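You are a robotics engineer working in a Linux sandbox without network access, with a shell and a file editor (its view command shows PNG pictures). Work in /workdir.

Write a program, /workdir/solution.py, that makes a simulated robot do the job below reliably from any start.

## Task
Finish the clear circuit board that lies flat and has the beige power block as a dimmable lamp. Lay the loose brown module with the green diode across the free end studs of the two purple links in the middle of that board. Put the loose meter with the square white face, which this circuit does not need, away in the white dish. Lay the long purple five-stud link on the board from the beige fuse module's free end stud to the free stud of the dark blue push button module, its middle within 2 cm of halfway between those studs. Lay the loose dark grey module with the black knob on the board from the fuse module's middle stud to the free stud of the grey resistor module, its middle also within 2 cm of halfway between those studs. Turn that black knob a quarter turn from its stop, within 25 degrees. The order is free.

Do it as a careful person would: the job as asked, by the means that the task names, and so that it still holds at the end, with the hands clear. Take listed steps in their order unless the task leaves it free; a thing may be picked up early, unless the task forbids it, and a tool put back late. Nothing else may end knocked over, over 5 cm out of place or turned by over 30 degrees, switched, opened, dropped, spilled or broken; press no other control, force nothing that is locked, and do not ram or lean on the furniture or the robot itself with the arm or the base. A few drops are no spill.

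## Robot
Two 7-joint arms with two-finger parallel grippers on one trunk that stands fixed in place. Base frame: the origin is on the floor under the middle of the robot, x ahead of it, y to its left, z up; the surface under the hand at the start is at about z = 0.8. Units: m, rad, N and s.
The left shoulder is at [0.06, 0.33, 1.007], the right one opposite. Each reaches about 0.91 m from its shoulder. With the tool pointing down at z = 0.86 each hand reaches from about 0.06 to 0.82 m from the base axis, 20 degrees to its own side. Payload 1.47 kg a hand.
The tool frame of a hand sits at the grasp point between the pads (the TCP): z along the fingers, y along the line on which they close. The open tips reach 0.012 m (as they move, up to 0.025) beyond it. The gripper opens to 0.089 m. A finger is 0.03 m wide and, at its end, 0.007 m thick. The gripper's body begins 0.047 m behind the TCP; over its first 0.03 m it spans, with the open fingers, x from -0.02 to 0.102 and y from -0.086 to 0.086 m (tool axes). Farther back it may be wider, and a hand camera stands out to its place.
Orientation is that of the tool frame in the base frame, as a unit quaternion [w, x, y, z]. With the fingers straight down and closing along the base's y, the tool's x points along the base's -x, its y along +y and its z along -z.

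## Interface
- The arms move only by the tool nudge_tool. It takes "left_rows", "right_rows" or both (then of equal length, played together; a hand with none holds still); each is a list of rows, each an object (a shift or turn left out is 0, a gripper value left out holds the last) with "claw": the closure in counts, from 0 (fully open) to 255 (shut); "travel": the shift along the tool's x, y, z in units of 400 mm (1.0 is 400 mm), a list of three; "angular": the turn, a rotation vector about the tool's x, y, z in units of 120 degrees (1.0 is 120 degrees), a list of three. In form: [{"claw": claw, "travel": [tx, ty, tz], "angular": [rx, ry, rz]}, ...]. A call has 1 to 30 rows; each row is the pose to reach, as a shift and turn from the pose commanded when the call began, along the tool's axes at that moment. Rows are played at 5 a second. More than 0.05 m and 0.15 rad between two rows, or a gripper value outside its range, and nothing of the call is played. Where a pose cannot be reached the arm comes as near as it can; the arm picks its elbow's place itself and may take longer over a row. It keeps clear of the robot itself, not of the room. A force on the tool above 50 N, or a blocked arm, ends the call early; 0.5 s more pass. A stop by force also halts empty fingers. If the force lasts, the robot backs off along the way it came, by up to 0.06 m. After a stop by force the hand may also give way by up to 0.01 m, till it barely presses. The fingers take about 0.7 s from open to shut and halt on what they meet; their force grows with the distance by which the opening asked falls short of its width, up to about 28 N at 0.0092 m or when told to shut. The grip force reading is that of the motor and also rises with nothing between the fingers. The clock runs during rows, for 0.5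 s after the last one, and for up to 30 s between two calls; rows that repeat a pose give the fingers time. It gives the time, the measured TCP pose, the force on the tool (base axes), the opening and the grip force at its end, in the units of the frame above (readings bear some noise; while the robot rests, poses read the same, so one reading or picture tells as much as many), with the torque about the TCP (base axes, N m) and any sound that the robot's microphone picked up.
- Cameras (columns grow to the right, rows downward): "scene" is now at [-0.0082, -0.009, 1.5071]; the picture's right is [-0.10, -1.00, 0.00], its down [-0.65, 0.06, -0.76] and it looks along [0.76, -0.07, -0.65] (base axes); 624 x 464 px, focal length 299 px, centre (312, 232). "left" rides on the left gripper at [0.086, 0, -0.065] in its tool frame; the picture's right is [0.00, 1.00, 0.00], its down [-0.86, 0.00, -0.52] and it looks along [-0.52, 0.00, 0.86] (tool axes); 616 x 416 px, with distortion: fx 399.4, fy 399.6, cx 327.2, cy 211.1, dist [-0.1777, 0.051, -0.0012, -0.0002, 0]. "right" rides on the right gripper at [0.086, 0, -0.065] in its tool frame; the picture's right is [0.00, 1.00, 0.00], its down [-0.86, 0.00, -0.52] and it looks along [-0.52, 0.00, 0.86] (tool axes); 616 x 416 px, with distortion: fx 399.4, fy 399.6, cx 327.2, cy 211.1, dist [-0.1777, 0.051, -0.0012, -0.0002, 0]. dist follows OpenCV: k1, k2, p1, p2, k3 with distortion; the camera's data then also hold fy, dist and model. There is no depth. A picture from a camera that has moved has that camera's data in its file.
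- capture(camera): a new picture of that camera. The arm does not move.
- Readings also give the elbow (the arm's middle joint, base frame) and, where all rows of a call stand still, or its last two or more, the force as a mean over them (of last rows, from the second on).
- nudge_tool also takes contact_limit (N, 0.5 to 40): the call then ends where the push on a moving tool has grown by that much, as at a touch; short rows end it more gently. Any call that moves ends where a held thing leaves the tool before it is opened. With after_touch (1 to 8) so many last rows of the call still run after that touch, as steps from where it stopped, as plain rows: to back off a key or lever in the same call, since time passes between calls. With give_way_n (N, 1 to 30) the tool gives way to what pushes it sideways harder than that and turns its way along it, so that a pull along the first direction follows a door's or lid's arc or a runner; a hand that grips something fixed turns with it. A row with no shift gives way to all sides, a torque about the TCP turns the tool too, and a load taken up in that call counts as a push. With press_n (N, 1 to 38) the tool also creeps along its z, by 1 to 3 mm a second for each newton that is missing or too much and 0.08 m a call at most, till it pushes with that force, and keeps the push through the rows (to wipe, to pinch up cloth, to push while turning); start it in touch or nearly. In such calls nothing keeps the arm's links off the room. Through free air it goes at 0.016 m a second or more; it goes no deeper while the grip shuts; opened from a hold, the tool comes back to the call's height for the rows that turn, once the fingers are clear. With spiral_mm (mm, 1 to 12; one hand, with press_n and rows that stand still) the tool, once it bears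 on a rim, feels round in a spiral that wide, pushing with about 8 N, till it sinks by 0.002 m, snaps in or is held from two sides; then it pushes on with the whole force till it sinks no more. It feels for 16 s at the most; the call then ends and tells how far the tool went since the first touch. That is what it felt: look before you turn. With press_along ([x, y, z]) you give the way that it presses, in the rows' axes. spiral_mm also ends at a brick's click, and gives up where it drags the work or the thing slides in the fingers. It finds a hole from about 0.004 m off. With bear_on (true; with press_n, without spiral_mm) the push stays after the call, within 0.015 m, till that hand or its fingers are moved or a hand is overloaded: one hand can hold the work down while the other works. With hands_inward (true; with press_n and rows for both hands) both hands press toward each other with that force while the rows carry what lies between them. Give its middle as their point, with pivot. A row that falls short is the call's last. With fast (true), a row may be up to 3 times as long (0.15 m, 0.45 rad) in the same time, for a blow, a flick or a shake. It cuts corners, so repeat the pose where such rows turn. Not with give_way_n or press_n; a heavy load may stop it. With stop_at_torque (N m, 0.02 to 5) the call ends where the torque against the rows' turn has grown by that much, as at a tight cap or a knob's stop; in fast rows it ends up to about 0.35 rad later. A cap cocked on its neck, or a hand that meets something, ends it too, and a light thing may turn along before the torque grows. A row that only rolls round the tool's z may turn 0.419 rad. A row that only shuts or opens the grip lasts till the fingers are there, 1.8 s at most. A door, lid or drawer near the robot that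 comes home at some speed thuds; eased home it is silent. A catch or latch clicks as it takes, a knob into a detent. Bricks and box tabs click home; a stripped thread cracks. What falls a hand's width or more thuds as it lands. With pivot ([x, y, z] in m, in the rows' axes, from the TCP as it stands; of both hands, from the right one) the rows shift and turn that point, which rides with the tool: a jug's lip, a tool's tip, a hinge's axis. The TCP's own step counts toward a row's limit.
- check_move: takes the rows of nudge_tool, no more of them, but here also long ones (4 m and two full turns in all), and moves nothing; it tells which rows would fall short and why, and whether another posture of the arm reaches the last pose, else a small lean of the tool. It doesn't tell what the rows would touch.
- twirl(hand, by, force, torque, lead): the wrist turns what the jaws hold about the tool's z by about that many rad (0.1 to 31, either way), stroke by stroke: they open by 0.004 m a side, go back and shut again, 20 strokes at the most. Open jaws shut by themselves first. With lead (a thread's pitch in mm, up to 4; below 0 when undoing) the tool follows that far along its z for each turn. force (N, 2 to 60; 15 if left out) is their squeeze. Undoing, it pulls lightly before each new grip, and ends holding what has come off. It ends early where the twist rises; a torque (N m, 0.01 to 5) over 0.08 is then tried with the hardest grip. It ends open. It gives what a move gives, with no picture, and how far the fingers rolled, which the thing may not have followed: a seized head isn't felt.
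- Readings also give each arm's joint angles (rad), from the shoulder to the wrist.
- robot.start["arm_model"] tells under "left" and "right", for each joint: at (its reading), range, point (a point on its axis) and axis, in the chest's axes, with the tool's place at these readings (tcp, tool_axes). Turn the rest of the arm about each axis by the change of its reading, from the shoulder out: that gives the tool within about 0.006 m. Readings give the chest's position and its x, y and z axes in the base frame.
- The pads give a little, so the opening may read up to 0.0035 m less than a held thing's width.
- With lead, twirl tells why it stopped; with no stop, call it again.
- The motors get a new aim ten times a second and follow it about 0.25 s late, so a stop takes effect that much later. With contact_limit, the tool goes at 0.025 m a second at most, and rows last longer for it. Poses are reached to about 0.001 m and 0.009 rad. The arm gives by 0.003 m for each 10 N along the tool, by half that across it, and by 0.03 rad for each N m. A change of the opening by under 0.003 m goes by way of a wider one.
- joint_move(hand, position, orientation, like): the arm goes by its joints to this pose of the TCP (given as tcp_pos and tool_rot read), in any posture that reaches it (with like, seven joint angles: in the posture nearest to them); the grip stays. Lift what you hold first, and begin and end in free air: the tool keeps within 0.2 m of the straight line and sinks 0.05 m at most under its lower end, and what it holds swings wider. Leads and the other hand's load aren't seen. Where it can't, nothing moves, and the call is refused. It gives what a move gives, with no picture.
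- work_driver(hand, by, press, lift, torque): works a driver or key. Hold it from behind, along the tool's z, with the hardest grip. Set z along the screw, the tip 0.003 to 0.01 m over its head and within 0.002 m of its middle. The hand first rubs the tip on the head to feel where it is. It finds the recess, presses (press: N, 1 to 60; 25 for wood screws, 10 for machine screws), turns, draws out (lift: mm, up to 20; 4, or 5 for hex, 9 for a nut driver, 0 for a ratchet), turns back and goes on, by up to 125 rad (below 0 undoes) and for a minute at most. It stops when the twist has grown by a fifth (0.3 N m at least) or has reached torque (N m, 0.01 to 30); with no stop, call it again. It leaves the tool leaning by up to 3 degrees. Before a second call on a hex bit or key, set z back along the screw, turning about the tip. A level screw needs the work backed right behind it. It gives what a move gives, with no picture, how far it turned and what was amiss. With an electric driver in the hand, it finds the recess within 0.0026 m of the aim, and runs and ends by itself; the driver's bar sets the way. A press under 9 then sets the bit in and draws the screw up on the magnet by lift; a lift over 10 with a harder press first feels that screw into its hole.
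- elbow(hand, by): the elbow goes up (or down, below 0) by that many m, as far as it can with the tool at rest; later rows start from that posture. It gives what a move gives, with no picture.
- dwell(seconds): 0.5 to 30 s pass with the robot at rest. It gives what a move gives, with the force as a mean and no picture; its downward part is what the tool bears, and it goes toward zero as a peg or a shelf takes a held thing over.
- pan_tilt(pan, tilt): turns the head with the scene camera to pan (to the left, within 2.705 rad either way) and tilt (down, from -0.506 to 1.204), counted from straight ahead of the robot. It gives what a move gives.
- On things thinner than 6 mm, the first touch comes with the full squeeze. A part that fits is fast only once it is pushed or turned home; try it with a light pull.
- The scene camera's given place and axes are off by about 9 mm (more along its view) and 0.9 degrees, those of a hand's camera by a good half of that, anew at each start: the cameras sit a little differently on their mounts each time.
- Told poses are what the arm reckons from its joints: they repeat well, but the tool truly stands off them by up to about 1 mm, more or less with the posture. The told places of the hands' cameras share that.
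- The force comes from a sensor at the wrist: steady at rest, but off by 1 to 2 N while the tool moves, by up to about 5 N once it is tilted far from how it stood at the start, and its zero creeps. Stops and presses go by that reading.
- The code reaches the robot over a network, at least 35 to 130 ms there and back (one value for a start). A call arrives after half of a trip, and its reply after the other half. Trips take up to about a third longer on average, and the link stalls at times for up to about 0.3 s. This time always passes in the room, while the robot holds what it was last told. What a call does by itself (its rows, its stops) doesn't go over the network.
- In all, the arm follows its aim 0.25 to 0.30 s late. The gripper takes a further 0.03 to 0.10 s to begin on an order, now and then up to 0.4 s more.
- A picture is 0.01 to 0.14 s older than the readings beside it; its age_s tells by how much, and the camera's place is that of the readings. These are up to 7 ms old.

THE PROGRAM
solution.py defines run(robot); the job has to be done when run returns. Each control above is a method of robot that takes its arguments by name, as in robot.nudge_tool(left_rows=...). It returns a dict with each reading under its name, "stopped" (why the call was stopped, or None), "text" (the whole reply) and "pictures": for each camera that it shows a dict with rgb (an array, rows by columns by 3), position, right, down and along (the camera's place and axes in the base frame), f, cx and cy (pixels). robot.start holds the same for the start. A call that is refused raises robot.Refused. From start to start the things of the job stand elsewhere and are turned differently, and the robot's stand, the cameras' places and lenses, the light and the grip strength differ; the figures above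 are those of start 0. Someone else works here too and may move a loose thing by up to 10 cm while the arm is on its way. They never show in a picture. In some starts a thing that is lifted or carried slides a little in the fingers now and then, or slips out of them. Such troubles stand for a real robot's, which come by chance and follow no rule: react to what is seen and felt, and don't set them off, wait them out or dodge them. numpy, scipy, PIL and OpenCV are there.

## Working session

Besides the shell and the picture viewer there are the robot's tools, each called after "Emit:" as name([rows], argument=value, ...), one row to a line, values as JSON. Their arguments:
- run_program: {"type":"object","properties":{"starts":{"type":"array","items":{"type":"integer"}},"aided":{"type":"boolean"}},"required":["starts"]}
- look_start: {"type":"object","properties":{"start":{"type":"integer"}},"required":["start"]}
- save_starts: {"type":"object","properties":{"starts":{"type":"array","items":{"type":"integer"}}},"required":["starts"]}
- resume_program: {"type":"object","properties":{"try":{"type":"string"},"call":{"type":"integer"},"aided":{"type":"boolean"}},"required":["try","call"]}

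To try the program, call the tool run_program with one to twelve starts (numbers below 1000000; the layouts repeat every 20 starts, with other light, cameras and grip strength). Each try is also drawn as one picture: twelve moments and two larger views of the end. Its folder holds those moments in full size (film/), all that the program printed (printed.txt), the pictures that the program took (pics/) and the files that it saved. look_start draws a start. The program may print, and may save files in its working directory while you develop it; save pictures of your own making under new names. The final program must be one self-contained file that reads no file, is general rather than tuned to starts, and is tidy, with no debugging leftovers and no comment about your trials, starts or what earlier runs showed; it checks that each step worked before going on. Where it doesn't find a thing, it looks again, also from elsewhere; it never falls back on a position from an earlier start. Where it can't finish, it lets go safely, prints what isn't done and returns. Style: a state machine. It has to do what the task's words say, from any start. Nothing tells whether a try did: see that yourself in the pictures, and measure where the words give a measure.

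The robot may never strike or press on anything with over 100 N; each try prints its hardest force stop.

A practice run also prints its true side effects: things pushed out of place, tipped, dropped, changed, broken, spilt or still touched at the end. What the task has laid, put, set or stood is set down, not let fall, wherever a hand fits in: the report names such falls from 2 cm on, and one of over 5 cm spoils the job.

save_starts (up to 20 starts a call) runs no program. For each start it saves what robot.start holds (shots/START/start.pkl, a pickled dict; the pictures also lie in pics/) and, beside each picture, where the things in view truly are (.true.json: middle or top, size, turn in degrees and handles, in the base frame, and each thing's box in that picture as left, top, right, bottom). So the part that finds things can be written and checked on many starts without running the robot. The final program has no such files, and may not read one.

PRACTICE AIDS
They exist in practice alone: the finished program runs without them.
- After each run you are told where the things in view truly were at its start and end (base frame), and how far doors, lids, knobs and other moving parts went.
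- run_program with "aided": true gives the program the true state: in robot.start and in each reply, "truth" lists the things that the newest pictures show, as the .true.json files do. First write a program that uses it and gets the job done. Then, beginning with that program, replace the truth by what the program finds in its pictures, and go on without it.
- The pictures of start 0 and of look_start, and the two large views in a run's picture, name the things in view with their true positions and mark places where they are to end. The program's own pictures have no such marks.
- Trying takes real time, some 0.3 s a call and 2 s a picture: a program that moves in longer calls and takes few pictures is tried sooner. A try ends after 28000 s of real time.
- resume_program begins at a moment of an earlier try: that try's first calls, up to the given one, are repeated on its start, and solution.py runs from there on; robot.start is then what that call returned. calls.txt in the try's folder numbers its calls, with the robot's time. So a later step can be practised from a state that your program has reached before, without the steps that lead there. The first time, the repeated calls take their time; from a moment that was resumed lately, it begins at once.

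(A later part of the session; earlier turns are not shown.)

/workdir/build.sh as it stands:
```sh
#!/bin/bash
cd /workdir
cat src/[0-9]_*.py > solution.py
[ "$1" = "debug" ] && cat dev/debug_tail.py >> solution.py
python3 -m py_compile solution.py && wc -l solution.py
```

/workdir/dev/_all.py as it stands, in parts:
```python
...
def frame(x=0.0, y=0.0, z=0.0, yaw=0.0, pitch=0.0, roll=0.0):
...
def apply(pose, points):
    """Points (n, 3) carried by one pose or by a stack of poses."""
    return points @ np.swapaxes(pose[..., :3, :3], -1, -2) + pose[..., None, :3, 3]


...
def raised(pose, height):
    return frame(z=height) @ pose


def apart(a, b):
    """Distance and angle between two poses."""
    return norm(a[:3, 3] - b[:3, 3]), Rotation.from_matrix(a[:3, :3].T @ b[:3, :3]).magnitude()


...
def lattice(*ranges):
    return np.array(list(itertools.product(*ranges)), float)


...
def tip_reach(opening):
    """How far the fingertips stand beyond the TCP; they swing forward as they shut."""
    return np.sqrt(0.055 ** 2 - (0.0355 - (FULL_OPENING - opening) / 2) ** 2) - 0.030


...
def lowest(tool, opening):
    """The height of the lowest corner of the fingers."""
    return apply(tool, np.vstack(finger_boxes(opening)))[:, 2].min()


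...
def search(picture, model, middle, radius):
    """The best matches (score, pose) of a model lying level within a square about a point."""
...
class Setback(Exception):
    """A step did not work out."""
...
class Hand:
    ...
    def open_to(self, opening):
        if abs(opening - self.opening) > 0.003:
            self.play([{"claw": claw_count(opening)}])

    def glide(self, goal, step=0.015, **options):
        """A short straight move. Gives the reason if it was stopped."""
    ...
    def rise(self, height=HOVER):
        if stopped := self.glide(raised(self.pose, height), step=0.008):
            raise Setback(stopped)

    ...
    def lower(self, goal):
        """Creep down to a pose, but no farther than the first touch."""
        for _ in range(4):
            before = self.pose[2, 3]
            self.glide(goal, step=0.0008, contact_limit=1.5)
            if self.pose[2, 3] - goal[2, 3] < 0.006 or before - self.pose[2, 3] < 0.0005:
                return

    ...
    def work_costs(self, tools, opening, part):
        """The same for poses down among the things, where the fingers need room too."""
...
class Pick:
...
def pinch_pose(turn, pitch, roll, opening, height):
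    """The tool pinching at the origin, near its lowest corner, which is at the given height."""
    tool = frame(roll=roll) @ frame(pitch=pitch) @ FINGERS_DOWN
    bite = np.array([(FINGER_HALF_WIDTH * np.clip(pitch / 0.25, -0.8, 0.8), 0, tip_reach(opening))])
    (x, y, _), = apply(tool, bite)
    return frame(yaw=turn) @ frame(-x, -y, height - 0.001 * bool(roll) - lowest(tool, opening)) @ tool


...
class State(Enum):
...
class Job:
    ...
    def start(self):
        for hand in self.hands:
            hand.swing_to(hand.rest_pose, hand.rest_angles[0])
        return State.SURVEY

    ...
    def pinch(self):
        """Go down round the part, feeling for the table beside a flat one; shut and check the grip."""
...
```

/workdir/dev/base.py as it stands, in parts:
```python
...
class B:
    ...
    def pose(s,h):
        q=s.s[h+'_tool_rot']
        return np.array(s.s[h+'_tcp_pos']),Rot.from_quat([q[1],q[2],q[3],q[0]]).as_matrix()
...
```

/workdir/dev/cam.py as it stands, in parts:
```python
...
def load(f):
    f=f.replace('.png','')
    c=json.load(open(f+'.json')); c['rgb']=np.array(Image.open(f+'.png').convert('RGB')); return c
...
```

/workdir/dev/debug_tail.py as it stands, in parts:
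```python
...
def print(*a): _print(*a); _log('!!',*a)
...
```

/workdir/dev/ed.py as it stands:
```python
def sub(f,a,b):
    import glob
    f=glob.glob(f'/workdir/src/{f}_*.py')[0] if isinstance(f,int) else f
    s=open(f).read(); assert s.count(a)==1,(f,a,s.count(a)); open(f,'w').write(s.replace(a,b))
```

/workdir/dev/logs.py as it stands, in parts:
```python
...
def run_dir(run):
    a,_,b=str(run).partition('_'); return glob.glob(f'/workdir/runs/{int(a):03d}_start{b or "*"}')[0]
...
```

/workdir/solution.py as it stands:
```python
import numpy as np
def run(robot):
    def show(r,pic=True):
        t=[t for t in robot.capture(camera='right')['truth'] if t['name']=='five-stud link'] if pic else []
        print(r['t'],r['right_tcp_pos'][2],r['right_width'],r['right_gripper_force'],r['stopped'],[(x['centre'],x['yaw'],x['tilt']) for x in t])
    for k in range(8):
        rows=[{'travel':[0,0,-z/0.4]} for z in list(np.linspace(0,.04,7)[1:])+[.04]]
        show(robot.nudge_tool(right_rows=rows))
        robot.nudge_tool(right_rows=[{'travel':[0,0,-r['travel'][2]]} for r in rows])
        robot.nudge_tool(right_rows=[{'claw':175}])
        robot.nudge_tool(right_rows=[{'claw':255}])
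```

Emit:
resume_program(try="017_start13", call=104, aided=true)

```text
start 13: the program ran to its end; ended at 244 s after 40 calls; force stops 0; side effects: long link is still touched; picture: runs/020_start13/film.png
truly, at the start (base frame, m): green diode module middle [0.52, 0.142, 0.805], turned 94.0 degrees; middle diode gap top [0.556, -0.051, 0.818], turned -90.0 degrees; meter module middle [0.642, -0.204, 0.809], turned -90.0 degrees; weighing dish top [0.296, -0.238, 0.802], turned -127.0 degrees; five-stud link middle [0.562, -0.234, 0.805], turned -90.0 degrees; flat circuit board middle [0.598, -0.051, 0.804], turned -90.0 degrees; speed control module middle [0.37, -0.11, 0.806], turned 0.0 degrees; speed knob middle [0.37, -0.11, 0.821], turned to 0.0 degrees (shut 0.0, open 180.0); power plug middle [0.507, 0.03, 0.839], turned -90.0 degrees; slide switch middle [0.472, -0.02, 0.825], slid to 0.0 (shut 0.0, open 0.006); slide switch module middle [0.472, -0.023, 0.816], turned -90.0 degrees; power block middle [0.501, 0.019, 0.817], turned -90.0 degrees; three-stud link middle [0.528, -0.023, 0.816], turned -90.0 degrees; fuse module middle [0.472, -0.079, 0.809], turned -90.0 degrees; two-stud link middle [0.542, -0.023, 0.809], turned 0.0 degrees; clear spacer middle [0.528, -0.051, 0.809], turned -90.0 degrees
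truly, at the end (base frame, m): green diode module middle [0.52, 0.142, 0.805], turned 94.0 degrees; middle diode gap top [0.556, -0.051, 0.818], turned -90.0 degrees; meter module middle [0.642, -0.204, 0.809], turned -90.0 degrees; weighing dish top [0.296, -0.238, 0.802], turned -127.0 degrees; five-stud link middle [0.561, -0.234, 0.805], turned -90.0 degrees; flat circuit board middle [0.598, -0.051, 0.804], turned -90.0 degrees; speed control module middle [0.5, -0.079, 0.819], turned 180.0 degrees; speed knob middle [0.5, -0.077, 0.834], turned to 88.8 degrees (shut 0.0, open 180.0); meter needle middle [0.637, -0.199, 0.817], turned to 0.0 degrees (shut 0.0, open 95.0); push button module middle [0.612, -0.107, 0.809], turned 180.0 degrees; resistor module middle [0.556, -0.079, 0.81], turned 180.0 degrees; two-stud link middle [0.584, -0.065, 0.816], turned -90.0 degrees; fuse module middle [0.472, -0.079, 0.809], turned -90.0 degrees; white diode module middle [0.64, -0.051, 0.826], turned -90.0 degrees; two-stud link middle [0.57, -0.023, 0.816], turned 0.0 degrees; three-stud link middle [0.528, -0.023, 0.816], turned -90.0 degrees
truly, parts that move: speed knob turns from 0 (shut) to 180 (open) degrees: 0 at the start, 0 to 88.8 on the way, 88.8 at the end; slide switch slides from 0 (shut) to 6 (open) mm: 0 at the start, 0 to 0 on the way, 0 at the end; meter needle turns from 0 (shut) to 95 (open) degrees: 0 at the start, 0 to 0 on the way, 0 at the end
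194.2 0.8667 0.0141 24.2 None [([0.561, -0.234, 0.845], -90.0, 0)]
200.8 0.8667 0.0141 24.1 None [([0.561, -0.233, 0.845], -90.0, 0)]
207.1 0.8672 0.0141 24.0 None [([0.561, -0.234, 0.845], -90.0, 0)]
213.4 0.867 0.0141 23.6 None [([0.562, -0.234, 0.845], -90.0, 0)]
220.0 0.8668 0.0141 24.3 None [([0.562, -0.234, 0.845], -90.0, 0)]
226.3 0.8672 0.0141 23.7 None [([0.561, -0.234, 0.845], -90.0, 0)]
233.1 0.8668 0.0141 24.3 None [([0.561, -0.234, 0.845], -90.0, 0)]
239.4 0.8666 0.0141 23.9 None [([0.561, -0.234, 0.845], -90.0, 0)]
```

```bash
cd /workdir/dev && cat > slips.py <<'E'
import glob,re,sys,numpy as np
for d in sorted(glob.glob('/workdir/runs/0*/debug.txt')):
    if int(d.split('/')[3][:3])<int(sys.argv[1]): continue
    out=[];last=None
    for l in open(d):
        if l.startswith('== grasp'): out.append('| '+l.split()[2][:3]); last=np.zeros(6)
        m=re.search(r'held \w+ vs plan \[([^\]]*)\]',l)
        if m:
            v=np.array(m.group(1).split(),float); dv=v-last; last=v
            if np.abs(dv[:3]).max()>2.2 or np.abs(dv[3:]).max()>2.5: out.append(str(np.round(dv).astype(int).tolist()).replace(' ',''))
        if l.startswith('!!') and 'All parts' not in l and 'left the tool' not in l: out.append('!'+l[3:8]+('-slip' if 'slipped' in l else '-empty' if 'shut to' in l else '-other'))
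    print(d.split('/')[3],' '.join(out)[:220])
E
python3 slips.py 9
```

```text
013_start11 | dim | lin | met [0,1,-2,0,0,5] | dio
013_start14 | dim | lin | met !CARRY-slip | met | dio
013_start15 | dim | lin | met [0,1,0,0,0,4] | dio !CARRY-other | dio
013_start18 | dim | lin | met | dio
013_start2 | dim | lin | met | dio !FIND:-other !FIND:-other !FIND:-other !FIND:-other !FIND:-other !FIND:-other !FIND:-other !FIND:-other !FIND:-other !FIND:-other !FIND:-other !FIND:-other !FIND:-other !FIND:-other !FIND:-other !
013_start4 | dim | lin !GRASP-empty | lin !GRASP-empty | lin !GRASP-empty | lin !GRASP-empty | lin !GRASP-empty | lin !GRASP-empty | lin !GRASP-empty | lin !GRASP-empty | met !SET_D-other | met !SET_D-other | met !SET_D-other | met
014_start15 | dim
014_start2 | dim
014_start4 | dim
014_start7 | dim
015_start4 !TURN_-empty | dim | lin | met | dio
015_start7 | dim | lin | met | dio
016_start10 | dim [-1,0,-4,0,3,-1] | lin !GRASP-slip | lin | met [1,0,-2,0,-3,0] | dio
016_start2 | dim | lin [0,0,-2,0,-3,0] | met | dio
016_start3 | dim | lin | met [0,0,-5,0,0,0] | dio
016_start5 !TURN_-empty | dim | lin !GRASP-slip | lin | met [-1,0,-2,0,4,0] | dio
016_start8 | dim | lin | met | dio
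016_start9 | dim | lin | met | dio
017_start12 | dim | lin | met [-1,0,-2,1,-2,-1] | dio
017_start13 | dim | lin !GRASP-slip | lin !GRASP-slip | lin !CARRY-slip | lin [0,0,-2,-1,4,1] | met [-2,0,-2,0,1,1] | dio
017_start15 | dim | lin | met [0,0,-2,0,0,0] | dio !CARRY-slip | dio
017_start16 | dim | lin !GRASP-slip | lin | met [-2,0,-1,0,0,0] | dio
017_start17 | dim | lin | met | dio
017_start19 | dim !CARRY-slip !PLAN:-other !PLAN:-other !PLAN:-other !PLAN:-other !PLAN:-other !PLAN:-other !PLAN:-other | lin | met | dio !Not d-other
017_start24 | dim | lin !CARRY-other | lin | met | dio
017_start27 | dim | lin !GRASP-empty | lin | met | dio
```

```bash
cd /workdir && ./build.sh debug && cat >> solution.py <<'E'

_cycle=['link']*14+['dimmer']*8+['meter']*6
def _choose(self):
    for name in ("dish", *ORDER):
        if name in self.unsure and self.tries[name] < MOST_TRIES:
            self.part = name
            return State.FIND
    while _cycle and _cycle[0] in self.unsure: _cycle.pop(0)
    if not _cycle: return State.FINISH
    self.part=_cycle.pop(0); self.tries[self.part]=0
    return State.PLAN
def _carry(self):
    h=self.hand; self.going_home=False
    self.goal=self.bench.poses[self.part]
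    h.glide(raised(self.goal,POISE)@inv(h.grip))
    return State.SET_DOWN
Job.choose=_choose; Job.carry=_carry
E
```

```text
1483 solution.py
```

Emit:
run_program(starts=[13,17,10], aided=true)

```text
start 13: the program ran to its end; ended at 888 s after 541 calls; force stops 0; side effects: none; picture: runs/021_start13/film.png
truly, at the start (base frame, m): green diode module middle [0.52, 0.142, 0.805], turned 94.0 degrees; middle diode gap top [0.556, -0.051, 0.818], turned -90.0 degrees; meter module middle [0.642, -0.204, 0.809], turned -90.0 degrees; weighing dish top [0.296, -0.238, 0.802], turned -127.0 degrees; five-stud link middle [0.562, -0.234, 0.805], turned -90.0 degrees; flat circuit board middle [0.598, -0.051, 0.804], turned -90.0 degrees; speed control module middle [0.37, -0.11, 0.806], turned 0.0 degrees; speed knob middle [0.37, -0.11, 0.821], turned to 0.0 degrees (shut 0.0, open 180.0); power plug middle [0.507, 0.03, 0.839], turned -90.0 degrees; slide switch middle [0.472, -0.02, 0.825], slid to 0.0 (shut 0.0, open 0.006); slide switch module middle [0.472, -0.023, 0.816], turned -90.0 degrees; power block middle [0.501, 0.019, 0.817], turned -90.0 degrees; three-stud link middle [0.528, -0.023, 0.816], turned -90.0 degrees; fuse module middle [0.472, -0.079, 0.809], turned -90.0 degrees; two-stud link middle [0.542, -0.023, 0.809], turned 0.0 degrees; clear spacer middle [0.528, -0.051, 0.809], turned -90.0 degrees
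truly, at the end (base frame, m): green diode module middle [0.52, 0.142, 0.805], turned 94.0 degrees; middle diode gap top [0.556, -0.051, 0.818], turned -90.0 degrees; meter module middle [0.698, -0.22, 0.809], turned -93.0 degrees; weighing dish top [0.296, -0.238, 0.802], turned -127.0 degrees; five-stud link middle [0.565, -0.23, 0.805], turned -91.0 degrees; flat circuit board middle [0.598, -0.051, 0.804], turned -90.0 degrees; speed control module middle [0.37, -0.112, 0.806], turned 1.0 degrees; speed knob middle [0.37, -0.112, 0.821], turned to 90.1 degrees (shut 0.0, open 180.0); weighing dish middle [0.296, -0.238, 0.807], turned -127.0 degrees
truly, parts that move: speed knob turns from 0 (shut) to 180 (open) degrees: 0 at the start, 0 to 90.3 on the way, 90.1 at the end; slide switch slides from 0 (shut) to 6 (open) mm: 0 at the start, 0 to 0 on the way, 0 at the end; meter needle turns from 0 (shut) to 95 (open) degrees: 0 at the start, 0 to 0.1 on the way, 0 at the end; push button slides from 0 (shut) to 2 (open) mm: -0 at the start, -0 to -0 on the way, -0 at the end
Not done: the dimmer is not in its place; the link is not in its place; the meter is not in its place; the diode is not in its place

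start 17: the program ran to its end; ended at 919 s after 556 calls; force stops 0; side effects: none; picture: runs/021_start17/film.png
truly, at the start (base frame, m): green diode module middle [0.544, 0.19, 0.805], turned 114.0 degrees; middle diode gap top [0.606, -0.001, 0.818], turned -90.0 degrees; meter module middle [0.692, -0.154, 0.809], turned -90.0 degrees; weighing dish top [0.479, -0.18, 0.802], turned 178.0 degrees; five-stud link middle [0.629, -0.185, 0.805], turned -90.0 degrees; flat circuit board middle [0.648, -0.001, 0.804], turned -90.0 degrees; speed control module middle [0.42, -0.06, 0.806], turned 0.0 degrees; speed knob middle [0.42, -0.06, 0.821], turned to 0.0 degrees (shut 0.0, open 180.0); weighing dish middle [0.479, -0.18, 0.807], turned 178.0 degrees; power plug middle [0.557, 0.08, 0.839], turned -90.0 degrees; slide switch middle [0.523, 0.03, 0.825], slid to 0.0 (shut 0.0, open 0.006); slide switch module middle [0.523, 0.027, 0.816], turned -90.0 degrees; power block middle [0.551, 0.069, 0.817], turned -90.0 degrees; fuse module middle [0.522, -0.029, 0.809], turned -90.0 degrees; three-stud link middle [0.579, 0.027, 0.816], turned -90.0 degrees; two-stud link middle [0.593, 0.027, 0.809], turned 0.0 degrees
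truly, at the end (base frame, m): green diode module middle [0.544, 0.19, 0.805], turned 114.0 degrees; middle diode gap top [0.606, -0.001, 0.818], turned -90.0 degrees; meter module middle [0.694, -0.147, 0.809], turned -90.0 degrees; weighing dish top [0.479, -0.18, 0.802], turned 178.0 degrees; five-stud link middle [0.63, -0.172, 0.805], turned -89.0 degrees; flat circuit board middle [0.648, -0.001, 0.804], turned -90.0 degrees; speed control module middle [0.422, -0.058, 0.806], turned -1.0 degrees; speed knob middle [0.422, -0.058, 0.821], turned to 89.0 degrees (shut 0.0, open 180.0); weighing dish middle [0.479, -0.18, 0.807], turned 178.0 degrees
truly, parts that move: speed knob turns from 0 (shut) to 180 (open) degrees: 0 at the start, 0 to 89 on the way, 89 at the end; slide switch slides from 0 (shut) to 6 (open) mm: 0 at the start, 0 to 0 on the way, 0 at the end; push button slides from 0 (shut) to 2 (open) mm: -0 at the start, -0 to -0 on the way, -0 at the end; meter needle turns from 0 (shut) to 95 (open) degrees: 0 at the start, 0 to 0 on the way, 0 at the end
Not done: the dimmer is not in its place; the link is not in its place; the meter is not in its place; the diode is not in its place

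start 10: the program ran to its end; ended at 886 s after 562 calls; force stops 0; side effects: none; picture: runs/021_start10/film.png
truly, at the start (base frame, m): green diode module middle [0.533, 0.139, 0.805], turned -147.0 degrees; middle diode gap top [0.606, -0.051, 0.818], turned -90.0 degrees; meter module middle [0.692, -0.204, 0.809], turned -90.0 degrees; weighing dish top [0.303, -0.184, 0.802], turned 13.0 degrees; five-stud link middle [0.612, -0.283, 0.805], turned -90.0 degrees; flat circuit board middle [0.648, -0.051, 0.804], turned -90.0 degrees; speed control module middle [0.42, -0.11, 0.806], turned 0.0 degrees; speed knob middle [0.42, -0.11, 0.821], turned to 0.0 degrees (shut 0.0, open 180.0); slide switch middle [0.522, -0.02, 0.825], slid to 0.0 (shut 0.0, open 0.006); power plug middle [0.557, 0.03, 0.839], turned -90.0 degrees; slide switch module middle [0.522, -0.023, 0.816], turned -90.0 degrees; power block middle [0.551, 0.019, 0.817], turned -90.0 degrees; fuse module middle [0.522, -0.079, 0.809], turned -90.0 degrees; three-stud link middle [0.578, -0.023, 0.816], turned -90.0 degrees; weighing dish middle [0.303, -0.184, 0.807], turned 13.0 degrees; clear spacer middle [0.578, -0.051, 0.809], turned -90.0 degrees
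truly, at the end (base frame, m): green diode module middle [0.533, 0.139, 0.805], turned -147.0 degrees; middle diode gap top [0.606, -0.051, 0.818], turned -90.0 degrees; meter module middle [0.712, -0.249, 0.809], turned -92.0 degrees; weighing dish top [0.303, -0.184, 0.802], turned 13.0 degrees; five-stud link middle [0.614, -0.277, 0.805], turned -89.0 degrees; flat circuit board middle [0.648, -0.051, 0.804], turned -90.0 degrees; speed control module middle [0.422, -0.109, 0.806], turned -1.0 degrees; speed knob middle [0.422, -0.109, 0.821], turned to 88.8 degrees (shut 0.0, open 180.0); weighing dish middle [0.303, -0.184, 0.807], turned 13.0 degrees
truly, parts that move: speed knob turns from 0 (shut) to 180 (open) degrees: 0 at the start, 0 to 88.8 on the way, 88.8 at the end; slide switch slides from 0 (shut) to 6 (open) mm: 0 at the start, 0 to 0 on the way, 0 at the end; push button slides from 0 (shut) to 2 (open) mm: -0 at the start, -0 to -0 on the way, -0 at the end; supply switch turns from -12 (shut) to 12 (open) degrees: -12 at the start, -12 to -12 on the way, -12 at the end; meter needle turns from 0 (shut) to 95 (open) degrees: 0 at the start, 0 to 0.4 on the way, 0 at the end
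CARRY: the link slipped out of the fingers
RECOVER: stopped in row 2 (right hand): the held thing left the tool; the commanded pose is now the measured one
GRASP: the meter slipped out of the fingers
FIND: stopped (right hand): the held thing left the tool; the commanded pose is now the measured one
Not done: the dimmer is not in its place; the link is not in its place; the meter is not in its place; the diode is not in its place
```

```bash
cd /workdir/dev && sed -i 's/\[:220\]/[:int(sys.argv[2]) if len(sys.argv)>2 else 220]/' slips.py && python3 slips.py 21 700
```

```text
021_start10 | lin | lin | lin !CARRY-slip | lin | lin | lin | lin | lin | lin | lin | lin | lin | lin | lin | dim | dim | dim | dim | dim | dim | dim | met | met | met | met !GRASP-slip !Not d-other
021_start13 | lin | lin | lin | lin | lin | lin | lin | lin | lin | lin | lin | lin | lin | lin | dim | dim | dim | dim | dim | dim | dim | met [-4,1,-9,0,8,2] | met | met | met | met !Not d-other
021_start17 | lin | lin | lin | lin | lin | lin | lin | lin | lin | lin | lin | lin | lin | lin | dim | dim | dim | dim | dim | dim | dim | met | met | met | met | met | met !Not d-other
```

```bash
cd /workdir/dev && python3 - <<'E'
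from logs import *
for run,rng in (('17_13',(103,106)),('17_13',(117,118)),('17_13',(131,134)),('16_5',(118,120)),('16_10',(108,109)),('17_19',(79,82))):
  for n,k,v in pickle.load(open(run_dir(run)+'/log.pkl','rb')):
    if rng[0]<=n<=rng[1] and 't' in v: print(run,n,k,v['t'],v['right_tcp_pos'],v['right_width'],v['right_gripper_force'],v['right_contact_force'],str(v['stopped'])[:50])
E
cd /workdir && ./build.sh && cat >> solution.py <<'E'
def run(robot):
    J=Job(robot); h=J.hands[1]; print(robot.start['t'],h.opening)
    h.rise(); print(h.opening,h.pose[:3,3])
E
```

```text
17_13 103 nudge_tool 191.1 [0.5617, -0.2052, 0.8266] 0.0285 0.1 [-0.5, -0.5, 0.0] None
17_13 104 nudge_tool 192.1 [0.5619, -0.2056, 0.8266] 0.0141 24.1 [-0.6, 0.1, -0.1] None
17_13 105 nudge_tool 194.3 [0.5619, -0.2061, 0.8671] 0.0 17.8 [-0.5, -0.2, -0.4] stopped in row 7 (right hand): the held thing left
17_13 106 joint_move 196.7 [0.5626, -0.2332, 0.9303] 0.0 18.2 [-0.6, -0.6, -0.2] None
17_13 117 nudge_tool 214.0 [0.5609, -0.2036, 0.8265] 0.0141 23.8 [-0.6, -0.2, 0.2] None
17_13 118 nudge_tool 216.4 [0.5608, -0.2037, 0.867] 0.0 19.1 [-0.3, 0.0, -0.1] stopped in row 7 (right hand): the held thing left
17_13 131 nudge_tool 238.1 [0.561, -0.2039, 0.8671] 0.0141 23.5 [-0.7, -0.4, -0.1] None
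17_13 133 joint_move 241.3 [0.5592, -0.1543, 0.872] 0.0 19.8 [-0.4, -0.1, -0.2] stopped (right hand): the held thing left the tool
17_13 134 joint_move 242.3 [0.5589, -0.154, 0.8716] 0.0 20.2 [-0.2, 0.0, 0.5] stopped (right hand): the held thing left the tool
16_5 118 nudge_tool 199.8 [0.6144, -0.2367, 0.8285] 0.014 28.0 [-0.2, -0.3, 0.0] None
16_5 119 nudge_tool 201.8 [0.614, -0.2369, 0.869] 0.0 21.4 [0.0, -0.1, -0.2] None
16_5 120 joint_move 202.8 [0.6138, -0.2369, 0.8686] 0.0 21.1 [-0.1, -0.1, -0.1] stopped (right hand): the held thing left the tool
16_10 108 nudge_tool 187.4 [0.6115, -0.2547, 0.8266] 0.014 28.2 [0.2, 0.2, 0.2] None
16_10 109 nudge_tool 189.5 [0.6107, -0.2543, 0.8651] 0.0 22.8 [0.4, 0.3, 0.1] stopped in row 7 (right hand): the held thing left
17_19 79 nudge_tool 144.5 [0.4201, -0.0593, 0.8662] 0.0211 25.7 [0.3, 0.2, 0.0] None
17_19 81 joint_move 147.1 [0.4638, -0.0491, 0.8698] 0.0208 25.8 [0.0, 0.3, -0.1] None
17_19 82 joint_move 149.4 [0.5074, -0.039, 0.8732] 0.0 21.5 [0.2, -0.2, 0.1] stopped (right hand): the held thing left the tool
1410 solution.py
```

Emit:
resume_program(try="017_start13", call=105)

```text
start 13: the program ran to its end; ended at 196 s after 1 calls; force stops 0; side effects: long link is still touched; picture: runs/022_start13/film.png
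truly, at the start (base frame, m): green diode module middle [0.52, 0.142, 0.805], turned 94.0 degrees; middle diode gap top [0.556, -0.051, 0.818], turned -90.0 degrees; meter module middle [0.642, -0.204, 0.809], turned -90.0 degrees; weighing dish top [0.296, -0.238, 0.802], turned -127.0 degrees; five-stud link middle [0.562, -0.234, 0.805], turned -90.0 degrees; flat circuit board middle [0.598, -0.051, 0.804], turned -90.0 degrees; speed control module middle [0.37, -0.11, 0.806], turned 0.0 degrees; speed knob middle [0.37, -0.11, 0.821], turned to 0.0 degrees (shut 0.0, open 180.0); power plug middle [0.507, 0.03, 0.839], turned -90.0 degrees; slide switch middle [0.472, -0.02, 0.825], slid to 0.0 (shut 0.0, open 0.006); slide switch module middle [0.472, -0.023, 0.816], turned -90.0 degrees; power block middle [0.501, 0.019, 0.817], turned -90.0 degrees; three-stud link middle [0.528, -0.023, 0.816], turned -90.0 degrees; fuse module middle [0.472, -0.079, 0.809], turned -90.0 degrees; two-stud link middle [0.542, -0.023, 0.809], turned 0.0 degrees; clear spacer middle [0.528, -0.051, 0.809], turned -90.0 degrees
truly, at the end (base frame, m): green diode module middle [0.52, 0.142, 0.805], turned 94.0 degrees; middle diode gap top [0.556, -0.051, 0.818], turned -90.0 degrees; meter module middle [0.642, -0.204, 0.809], turned -90.0 degrees; weighing dish top [0.296, -0.238, 0.802], turned -127.0 degrees; five-stud link middle [0.562, -0.235, 0.886], turned -90.0 degrees; flat circuit board middle [0.598, -0.051, 0.804], turned -90.0 degrees; speed control module middle [0.5, -0.08, 0.819], turned 180.0 degrees; speed knob middle [0.5, -0.078, 0.834], turned to 88.8 degrees (shut 0.0, open 180.0); meter needle middle [0.637, -0.199, 0.817], turned to 0.0 degrees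 (shut 0.0, open 95.0); push button module middle [0.612, -0.107, 0.809], turned 180.0 degrees; resistor module middle [0.556, -0.079, 0.81], turned 180.0 degrees; two-stud link middle [0.584, -0.065, 0.816], turned -90.0 degrees; fuse module middle [0.472, -0.079, 0.809], turned -90.0 degrees; white diode module middle [0.64, -0.051, 0.826], turned -90.0 degrees; two-stud link middle [0.57, -0.023, 0.816], turned 0.0 degrees; three-stud link middle [0.528, -0.023, 0.816], turned -90.0 degrees
truly, parts that move: speed knob turns from 0 (shut) to 180 (open) degrees: 0 at the start, 0 to 88.8 on the way, 88.8 at the end; slide switch slides from 0 (shut) to 6 (open) mm: 0 at the start, 0 to 0 on the way, 0 at the end; meter needle turns from 0 (shut) to 95 (open) degrees: 0 at the start, 0 to 0 on the way, 0 at the end
194.2 0.0141
0.0141 [ 0.5621 -0.2062  0.9072]
```

```bash
cd /workdir && ./build.sh && cat >> solution.py <<'E'
def run(robot):
    np.set_printoptions(suppress=True,precision=4)
    J=Job(robot); h=J.hands[1]
    def truth():
        t=[t for t in robot.capture(camera='right')['truth'] if t['name']=='five-stud link'][0]
        return t['centre'],t['yaw'],t['tilt']
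    for x,turn,width,floor,up in ((0,90,.005,.007,.0007),(.014,90,.033,.007,.0007),(.056,90,.005,.007,.0007),(0,45,.005,.007,.001),(0,0,.014,0,.0047)):
        c,yaw,_=truth(); P=frame(c[0],c[1],TABLE_Z,yaw*DEG)
        goal=min((P@frame(x)@pinch_pose(turn*DEG+k,0,0,width+.007,floor) for k in(0,np.pi)),key=lambda g:apart(g,h.pose)[1])
        h.open_to(width+.007); h.glide(raised(goal,.03)); h.glide(raised(goal,.006),.004)
        h.lower(raised(goal,-.004)); z=lowest(h.pose,h.opening); h.rise(up); h.open_to(0); w=h.opening
        h.glide(raised(h.pose,.02),.005); a=truth()
        h.glide(frame(-.03)@h.pose); h.glide(frame(.03)@h.pose)
        print(x,turn,'floor',round(z,4),'w',w,h.opening,a,truth())
        h.lower(raised(h.pose,-.022)); h.open_to(h.opening+.005); h.rise()
E
```

```text
1410 solution.py
```

Emit:
resume_program(try="017_start13", call=98, aided=true)

```text
start 13: the program ran to its end; ended at 297 s after 78 calls; force stops 0; side effects: none; picture: runs/023_start13/film.png
truly, at the start (base frame, m): green diode module middle [0.52, 0.142, 0.805], turned 94.0 degrees; middle diode gap top [0.556, -0.051, 0.818], turned -90.0 degrees; meter module middle [0.642, -0.204, 0.809], turned -90.0 degrees; weighing dish top [0.296, -0.238, 0.802], turned -127.0 degrees; five-stud link middle [0.562, -0.234, 0.805], turned -90.0 degrees; flat circuit board middle [0.598, -0.051, 0.804], turned -90.0 degrees; speed control module middle [0.37, -0.11, 0.806], turned 0.0 degrees; speed knob middle [0.37, -0.11, 0.821], turned to 0.0 degrees (shut 0.0, open 180.0); power plug middle [0.507, 0.03, 0.839], turned -90.0 degrees; slide switch middle [0.472, -0.02, 0.825], slid to 0.0 (shut 0.0, open 0.006); slide switch module middle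 [0.472, -0.023, 0.816], turned -90.0 degrees; power block middle [0.501, 0.019, 0.817], turned -90.0 degrees; three-stud link middle [0.528, -0.023, 0.816], turned -90.0 degrees; fuse module middle [0.472, -0.079, 0.809], turned -90.0 degrees; two-stud link middle [0.542, -0.023, 0.809], turned 0.0 degrees; clear spacer middle [0.528, -0.051, 0.809], turned -90.0 degrees
truly, at the end (base frame, m): green diode module middle [0.52, 0.142, 0.805], turned 94.0 degrees; middle diode gap top [0.556, -0.051, 0.818], turned -90.0 degrees; meter module middle [0.642, -0.204, 0.809], turned -90.0 degrees; weighing dish top [0.296, -0.238, 0.802], turned -127.0 degrees; five-stud link middle [0.549, -0.236, 0.805], turned -90.0 degrees; flat circuit board middle [0.598, -0.051, 0.804], turned -90.0 degrees; speed control module middle [0.5, -0.079, 0.819], turned 180.0 degrees; speed knob middle [0.5, -0.077, 0.834], turned to 88.8 degrees (shut 0.0, open 180.0); meter needle middle [0.637, -0.199, 0.817], turned to 0.0 degrees (shut 0.0, open 95.0); push button middle [0.612, -0.107, 0.818], slid to -0.0 (shut 0.0, open 0.002); push button module middle [0.612, -0.107, 0.809], turned 180.0 degrees; resistor module middle [0.556, -0.079, 0.81], turned 180.0 degrees; two-stud link middle [0.64, -0.093, 0.816], turned -90.0 degrees; two-stud link middle [0.584, -0.065, 0.816], turned -90.0 degrees; fuse module middle [0.472, -0.079, 0.809], turned -90.0 degrees; clear spacer middle [0.64, -0.079, 0.809], turned -90.0 degrees
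truly, parts that move: speed knob turns from 0 (shut) to 180 (open) degrees: 0 at the start, 0 to 88.8 on the way, 88.8 at the end; slide switch slides from 0 (shut) to 6 (open) mm: 0 at the start, 0 to 0 on the way, 0 at the end; push button slides from 0 (shut) to 2 (open) mm: -0 at the start, -0 to -0 on the way, -0 at the end; meter needle turns from 0 (shut) to 95 (open) degrees: 0 at the start, 0 to 0 on the way, 0 at the end
0 90 floor 0.8074 w 0.0 0.0 ([0.562, -0.235, 0.805], -90.0, 0) ([0.562, -0.235, 0.805], -90.0, 0)
0.014 90 floor 0.8073 w 0.0312 0.0 ([0.561, -0.235, 0.825], -90.0, 0) ([0.549, -0.235, 0.805], -90.0, 0)
0.056 90 floor 0.8078 w 0.0 0.0 ([0.549, -0.234, 0.805], -90.0, 0) ([0.549, -0.234, 0.805], -90.0, 0)
0 45 floor 0.8073 w 0.0 0.0 ([0.548, -0.236, 0.805], -90.0, 0) ([0.548, -0.236, 0.805], -90.0, 0)
0 0 floor 0.8005 w 0.0027 0.0027 ([0.549, -0.236, 0.823], -90.0, 0) ([0.549, -0.236, 0.822], -90.0, 0)
```

```bash
cd /workdir && ./build.sh && cat >> solution.py <<'E'
def run(robot):
    np.set_printoptions(suppress=True,precision=4)
    J=Job(robot); h=J.hands[1]
    def truth():
        t=[t for t in robot.capture(camera='right')['truth'] if t['name']=='five-stud link'][0]
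        return t['centre'],t['yaw'],t['tilt']
    for x,turn,width,floor,up,shut in ((0,0,.02,0,.0005,0),(0,0,.02,0,.0025,0),(0,0,.02,0,.0035,0),(0,0,.02,0,.0045,0),(0,0,.02,0,.0055,0),(0,0,.02,0,.0045,.011),(0,0,.02,0,.0055,.011),(0,90,.005,.007,.0001,0)):
        c,yaw,_=truth(); P=frame(c[0],c[1],TABLE_Z,yaw*DEG)
        goal=min((P@frame(x)@pinch_pose(turn*DEG+k,0,0,width+.007,floor) for k in(0,np.pi)),key=lambda g:apart(g,h.pose)[1])
        h.open_to(width+.007); h.glide(raised(goal,.03)); h.glide(raised(goal,.006),.004)
        h.lower(raised(goal,-.004)); z=lowest(h.pose,h.opening); f=h.force[2]; h.rise(up); h.open_to(shut); w=h.opening; z1=lowest(h.pose,h.opening); f1=h.force[2]
        h.glide(raised(h.pose,.02),.005); a=truth()
        print(x,turn,up,'floor',round(z,4),f,'then',round(z1,4),f1,'w',w,h.opening,a)
        h.lower(raised(h.pose,-.022)); h.open_to(h.opening+.005); h.rise()
E
```

```text
1410 solution.py
```

Emit:
resume_program(try="017_start13", call=98, aided=true)

```text
start 13: the program ran to its end; ended at 352 s after 96 calls; force stops 0; side effects: none; picture: runs/024_start13/film.png
truly, at the start (base frame, m): green diode module middle [0.52, 0.142, 0.805], turned 94.0 degrees; middle diode gap top [0.556, -0.051, 0.818], turned -90.0 degrees; meter module middle [0.642, -0.204, 0.809], turned -90.0 degrees; weighing dish top [0.296, -0.238, 0.802], turned -127.0 degrees; five-stud link middle [0.562, -0.234, 0.805], turned -90.0 degrees; flat circuit board middle [0.598, -0.051, 0.804], turned -90.0 degrees; speed control module middle [0.37, -0.11, 0.806], turned 0.0 degrees; speed knob middle [0.37, -0.11, 0.821], turned to 0.0 degrees (shut 0.0, open 180.0); power plug middle [0.507, 0.03, 0.839], turned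 -90.0 degrees; slide switch middle [0.472, -0.02, 0.825], slid to 0.0 (shut 0.0, open 0.006); slide switch module middle [0.472, -0.023, 0.816], turned -90.0 degrees; power block middle [0.501, 0.019, 0.817], turned -90.0 degrees; three-stud link middle [0.528, -0.023, 0.816], turned -90.0 degrees; fuse module middle [0.472, -0.079, 0.809], turned -90.0 degrees; two-stud link middle [0.542, -0.023, 0.809], turned 0.0 degrees; clear spacer middle [0.528, -0.051, 0.809], turned -90.0 degrees
truly, at the end (base frame, m): green diode module middle [0.52, 0.142, 0.805], turned 94.0 degrees; middle diode gap top [0.556, -0.051, 0.818], turned -90.0 degrees; meter module middle [0.642, -0.204, 0.809], turned -90.0 degrees; weighing dish top [0.296, -0.238, 0.802], turned -127.0 degrees; five-stud link middle [0.56, -0.235, 0.805], turned -90.0 degrees; flat circuit board middle [0.598, -0.051, 0.804], turned -90.0 degrees; speed control module middle [0.5, -0.079, 0.819], turned 180.0 degrees; speed knob middle [0.5, -0.077, 0.834], turned to 88.8 degrees (shut 0.0, open 180.0); meter needle middle [0.637, -0.199, 0.817], turned to 0.0 degrees (shut 0.0, open 95.0); push button middle [0.612, -0.107, 0.818], slid to -0.0 (shut 0.0, open 0.002); push button module middle [0.612, -0.107, 0.809], turned 180.0 degrees; resistor module middle [0.556, -0.079, 0.81], turned 180.0 degrees; two-stud link middle [0.64, -0.093, 0.816], turned -90.0 degrees; two-stud link middle [0.584, -0.065, 0.816], turned -90.0 degrees; clear spacer middle [0.64, -0.079, 0.809], turned -90.0 degrees; fuse module middle [0.472, -0.079, 0.809], turned -90.0 degrees
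truly, parts that move: speed knob turns from 0 (shut) to 180 (open) degrees: 0 at the start, 0 to 88.8 on the way, 88.8 at the end; slide switch slides from 0 (shut) to 6 (open) mm: 0 at the start, 0 to 0 on the way, 0 at the end; meter needle turns from 0 (shut) to 95 (open) degrees: 0 at the start, 0 to 0 on the way, 0 at the end; push button slides from 0 (shut) to 2 (open) mm: -0 at the start, -0 to -0 on the way, -0 at the end
0 0 0.0005 floor 0.8005 0.5 then 0.8006 0.0 w 0.0141 0.0141 ([0.562, -0.235, 0.825], -90.0, 0)
0 0 0.0025 floor 0.8005 0.2 then 0.8027 0.1 w 0.0141 0.0141 ([0.561, -0.234, 0.825], -90.0, 1)
0 0 0.0035 floor 0.8007 0.4 then 0.8037 -0.5 w 0.0141 0.0141 ([0.56, -0.234, 0.826], -90.0, 0)
0 0 0.0045 floor 0.8007 0.0 then 0.805 0.0 w 0.0141 0.0141 ([0.56, -0.235, 0.825], -90.0, 1)
0 0 0.0055 floor 0.8004 -0.1 then 0.8086 3.7 w 0.0027 0.0027 ([0.559, -0.235, 0.823], -90.0, 0)
0 0 0.0045 floor 0.8007 0.1 then 0.8044 -0.4 w 0.0141 0.0141 ([0.559, -0.234, 0.825], -90.0, 0)
0 0 0.0055 floor 0.8007 -0.3 then 0.8074 2.4 w 0.0103 0.0106 ([0.559, -0.234, 0.805], -90.0, 0)
0 90 0.0001 floor 0.8075 0.3 then 0.8084 0.6 w 0.0027 0.0027 ([0.561, -0.235, 0.825], -90.0, 0)
```

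```bash
cd /workdir/dev && cat ed.py t9.py && python3 - <<'E'
from ed import sub
sub(7,'''# Where a part can be pinched: place along it, turn of the fingers, width, height of the tips, cost.
PINCHES = {"dimmer": [(0, 0, 0.021, 0.0018, 0)],
           "diode": [(0, 0, 0.021, 0.0018, 0)] + [(x, 0, 0.021, 0.0018, 0.6) for x in (-0.018, 0.018)],
           "link": [(k * GRID, 0, 0.014, 0.0015, 0.3 * k * k) for k in (-2, -1, 0, 1, 2)],
           "meter": [(0, 0, 0.029, 0.007, 0), (0, np.pi / 2, 0.0367, 0.012, 0.6)]}
''','''@dataclass
class Pinch:
    """A way to hold a part."""
    spot: np.ndarray      # between the fingertips, in the part's axes
    width: float
    cost: float


def pinches(width, height, cost, places=(0,), turns=(0,), shifts=(0,)):
    """Pinches at places along a part, with the fingers turned and their pads shifted sideways."""
    return [Pinch(frame(x, z=height, yaw=turn * DEG) @ frame(shift), width,
                  cost + 400 * x ** 2 + 60 * abs(shift))
            for x, turn, shift in itertools.product(places, turns, shifts)]


STUD, KNOB = 0.0027, 0.014      # their widths
SHIFTS = (0, -0.009, 0.009)
PINCHES = {
    "dimmer": (pinches(0.021, 0.0018, 0)
               + pinches(KNOB, 0.016, 3, turns=(0, 45, 90, 135), shifts=SHIFTS)),
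    "diode": (pinches(0.021, 0.0018, 0) + pinches(0.021, 0.0018, 0.5, (-0.018, 0.018))
              + pinches(0.021, 0.0018, 3, (-0.036, 0.036))
              + pinches(0.077, 0.0018, 3, turns=(90,), shifts=SHIFTS)
              + pinches(STUD, PLATE, 9, (-GRID, GRID), (0, 90), SHIFTS)),
    "link": (pinches(0.014, 0.0012, 0, GRID * np.arange(-2, 3))
             + pinches(0.014, 0.0012, 1, (-0.065, 0.065))
             + pinches(STUD, PLATE, 9, GRID * np.arange(-2, 3), (90,), SHIFTS)),
    "meter": (pinches(0.029, 0.007, 0, shifts=SHIFTS) + pinches(0.029, 0.012, 1, shifts=SHIFTS)
              + pinches(0.0367, 0.012, 0.6, turns=(90,), shifts=SHIFTS)),
}
''')
sub(7,'''def pinch_pose(turn, pitch, roll, opening, height):
    """The tool pinching at the origin, near its lowest corner, which is at the given height."""
    tool = frame(roll=roll) @ frame(pitch=pitch) @ FINGERS_DOWN
    bite = np.array([(FINGER_HALF_WIDTH * np.clip(pitch / 0.25, -0.8, 0.8), 0, tip_reach(opening))])
    (x, y, _), = apply(tool, bite)
    return frame(yaw=turn) @ frame(-x, -y, height - 0.001 * bool(roll) - lowest(tool, opening)) @ tool
''','''def pinch_pose(turn, pitch, roll, width):
    """The tool pinching at the origin, near the lowest corner of its fingers."""
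    tool = frame(roll=roll) @ frame(pitch=pitch) @ FINGERS_DOWN
    bite = np.array([(FINGER_HALF_WIDTH * np.clip(pitch / 0.25, -0.8, 0.8), 0, tip_reach(width))])
    (x, y, _), = apply(tool, bite)
    return frame(yaw=turn) @ frame(-x, -y, -lowest(tool, width)) @ tool
''')
sub(7,'''    for roll, (play, play_cost), hand, pinch in itertools.product(ROLLS, PLAYS, hands, PINCHES[name]):
        place, turn, width, height, cost = pinch
        ways = lattice((turn, turn + np.pi), PITCHES)
        costs = cost + play_cost + 3 * (np.abs(ways[:, 1]) + ways[:, 1] ** 2) + abs(roll) * (8 + 1200 * play)
        ways, costs = ways[costs < least], costs[costs < least]
        if not len(ways):
            continue
        tools = np.array([frame(place) @ pinch_pose(*way, roll, width + play, height) for way in ways])
        costs += hand.work_costs(bench.poses[name] @ tools, width + play, name)
        tools, costs = tools[costs < least], costs[costs < least]
        if not len(tools):
            continue
        costs += (hand.work_costs(goals @ tools[:, None], width + RELEASE_PLAY, name) + goal_costs).min(axis=1)
        if costs.min() < least:
            best, least = Pick(hand, tools[costs.argmin()], width + play, width), costs.min()
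    return best
''','''    for roll, (play, play_cost), pinch, hand in itertools.product(ROLLS, PLAYS, PINCHES[name], hands):
        ways = lattice((0, np.pi), PITCHES, [roll])
        leans = np.abs(ways[:, 1])
        costs = pinch.cost + play_cost + 3 * (leans + leans ** 2) + abs(roll) * (8 + 1200 * play)
        worth = (costs < least) & (pinch.may_lean | (leans + abs(roll) == 0))
        if not worth.any():
            continue
        opening = min(pinch.width + play, FULL_OPENING)
        tools = np.array([pinch.spot @ pinch_pose(*way, pinch.width) for way in ways[worth]])
        costs = costs[worth] + hand.work_costs(bench.poses[name] @ tools, opening, name)
        tools, costs = tools[costs < least], costs[costs < least]
        if not len(tools):
            continue
        laying = hand.work_costs(goals @ tools[:, None], pinch.width + RELEASE_PLAY, name)
        costs += (laying + goal_costs).min(axis=1)
        if costs.min() < least:
            best, least = Pick(hand, tools[costs.argmin()], opening, pinch.width), costs.min()
    return best
''')
sub(7,'''    cost: float


def pinches''','''    cost: float
    may_lean: bool


def pinches''')
sub(7,"cost + 400 * x ** 2 + 60 * abs(shift))","cost + 400 * x ** 2 + 60 * abs(shift), may_lean=width > STUD and not shift)")
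sub(7,'''STUD, KNOB = 0.0027, 0.014      # their widths
''','')
sub(2,'''PERCH = 0.002 ''','''STUD = 0.0027     # width of a stud
KNOB = 0.014      # and of the knob
PERCH = 0.002 ''')
sub(7,'''              + pinches(0.021, 0.0018, 3, (-0.036, 0.036))
''','''              + pinches(0.021, 0.0018, 2.5, (-0.027, 0.027), shifts=SHIFTS)
''')
sub(7,'''(pinches(0.014, 0.0012, 0, GRID * np.arange(-2, 3))
             + pinches(0.014, 0.0012, 1, (-0.065, 0.065))
''','''(pinches(0.014, 0.0012, 0, GRID * np.arange(-2, 3), shifts=SHIFTS)
''')
sub(7,"np.array([pinch_pose(turn, 0, 0, 0.014, 0.016) for turn","np.array([raised(pinch_pose(turn, 0, 0, KNOB), 0.016) for turn")
sub(7,"tools[way], 0.03, 0.014)","tools[way], 0.03, KNOB)")
sub(6,"self.opening < 0.005:","self.opening < STUD / 2:")
sub(8,'''        """Go down round the part, feeling for the table beside a flat one; shut and check the grip."""
        hand, goal = self.hand, self.bench.poses[self.part] @ self.pick.tool
        hand.open_to(self.pick.opening)
        over_table = lowest(goal, self.pick.opening) - TABLE_Z
        feel = over_table < 0.003
        for height, step in ((0.015, 0.005), (0.004 * feel, 0.003)):
            if stopped := hand.glide(raised(goal, height), step, contact_limit=5):
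                raise Setback(stopped)
        if feel:
            hand.lower(raised(goal, -over_table - 0.003))
            if hand.pose[2, 3] > goal[2, 3] - over_table + 0.004:
                raise Setback(f"the fingers don't get down beside the {self.part}")
            hand.rise(over_table)
        hand.open_to(0)
        if abs(hand.opening - self.pick.width) > 0.0045:
            width = hand.opening
            hand.open_to(self.pick.opening)
''','''        """Go down round the part, feeling for the floor under a shallow grip; shut and check the width."""
        hand, pick, pose = self.hand, self.pick, self.bench.poses[self.part]
        goal = pose @ pick.tool
        floor = lowest(goal, STUD) if pick.width == STUD else TABLE_Z
        feel = lowest(goal, pick.width) < floor + 0.003
        hand.open_to(pick.opening)
        for height, step in ((0.015, 0.005), (0.004 * feel, 0.003)):
            if stopped := hand.glide(raised(goal, height), step, contact_limit=5):
                raise Setback(stopped)
        if feel:
            lift = lowest(goal, pick.opening) - floor
            hand.lower(raised(goal, -lift - 0.004))
            if hand.pose[2, 3] > goal[2, 3] - lift + 0.004:
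                raise Setback(f"the fingers don't get down beside the {self.part}")
            if pick.width > STUD:
                hand.rise(lift)
        hand.open_to(0)
        if abs(hand.opening - pick.width) > min(0.0045, pick.width / 2):
            width = hand.opening
            hand.open_to(pick.opening)
''')
E
cd .. && ./build.sh && cd dev && time python3 t9.py 4 7 19 0 2>&1 | cut -c1-200
```

```text
def sub(f,a,b):
    import glob
    f=glob.glob(f'/workdir/src/{f}_*.py')[0] if isinstance(f,int) else f
    s=open(f).read(); assert s.count(a)==1,(f,a,s.count(a)); open(f,'w').write(s.replace(a,b))
from lib import *
class R:
    Refused=RuntimeError
for s in map(int,sys.argv[1:] or range(20)):
    r=R(); r.start=start(s); T=truth(s); J=Job(r); b=J.bench
    b.poses={n:tpose(T,n) for n in MODELS}; o=f'{s:2d}'; bc=b.poses['board'][:2,3]; t0=time.time()
    for h in J.hands:
        P,c=vantage(h,(b.poses['board']@SEATS['diode'])[:3,3],CLOSE_VIEW,CALIBRATION_SPINS); o+=f' cal {c:.1f}'
    k=plan_knob(J.hands,b); o+=f' knob {k.hand.name[0]} {yaw_of(k.tool)/DEG:.0f}'
    for n in ORDER:
        for leg in range(3):
            p=plan_pick(J.hands,b,n,True); home=p is not None; p=p or plan_pick(J.hands,b,n,False); g,c=destinations(b,n,b.poses[n],home); h=p.hand; p.grip=inv(p.tool)
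            c=c+h.work_costs(g@inv(p.grip),p.width+RELEASE_PLAY,n); k=c.argmin()
            q=h.arm.postures(np.array([raised(b.poses[n]@p.tool,HOVER),g[k]@inv(p.grip)]),h.others)[0]
            h.angles=q[0]; h.pose=raised(b.poses[n]@p.tool,HOVER); h.load=n; h.grip=p.grip; h.opening=p.width
            for i,rt in enumerate(routes(h.pose,raised(g[k],min(HOVER,.85-g[k][2,3]))@inv(p.grip))):
                if (ps:=h.postures_along(rt)): break
            else: i='X'; ps=[]; print(np.round(q,2))
            h.load=None
            o+=f" | {n} {h.name[0]} {six(p.tool@FINGERS_DOWN)[[0,3,4,5]].round().astype(int)} r{i} g{post_gap(h.arm,np.vstack([q,*ps]),bc).min()*100:.0f}"
            b.poses[n]=g[k]
            if home: break
            o+=' STAGE'
    print(o,f'{time.time()-t0:.0f}s')
1441 solution.py
 4 cal 0.9 cal 0.3 knob l 0 | dimmer r [0 0 0 0] r0 g17 | link r [0 0 0 8] r0 g14 | meter r [  0 -90  30   0] r1 g4 | diode l [ -2   0 -30   0] r6 g41 3s
 7 cal 0.9 cal 0.3 knob r 0 | dimmer r [0 0 0 0] r0 g22 | link r [  6 179  10  -4] r3 g18 | meter r [  0 -90  30   0] r11 g19 | diode r [ -2   0 -30   0] r8 g21 2s
19 cal 0.0 cal 0.0 knob r 0 | dimmer r [0 0 0 0] r0 g13 | link r [-28   0   0   0] r5 g11 | meter r [0 0 0 0] r1 g11 | diode l [0 0 0 0] r6 g45 1s
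 0 cal 0.3 cal 0.0 knob r 0 | dimmer r [0 0 0 0] r0 g16 | link r [-28 180   0   0] r0 g18 | meter r [0 0 0 0] r1 g15 | diode l [  6   0 -10   0] r24 g42 1s
real	0m8.204s
user	0m7.945s
sys	0m0.227s
```

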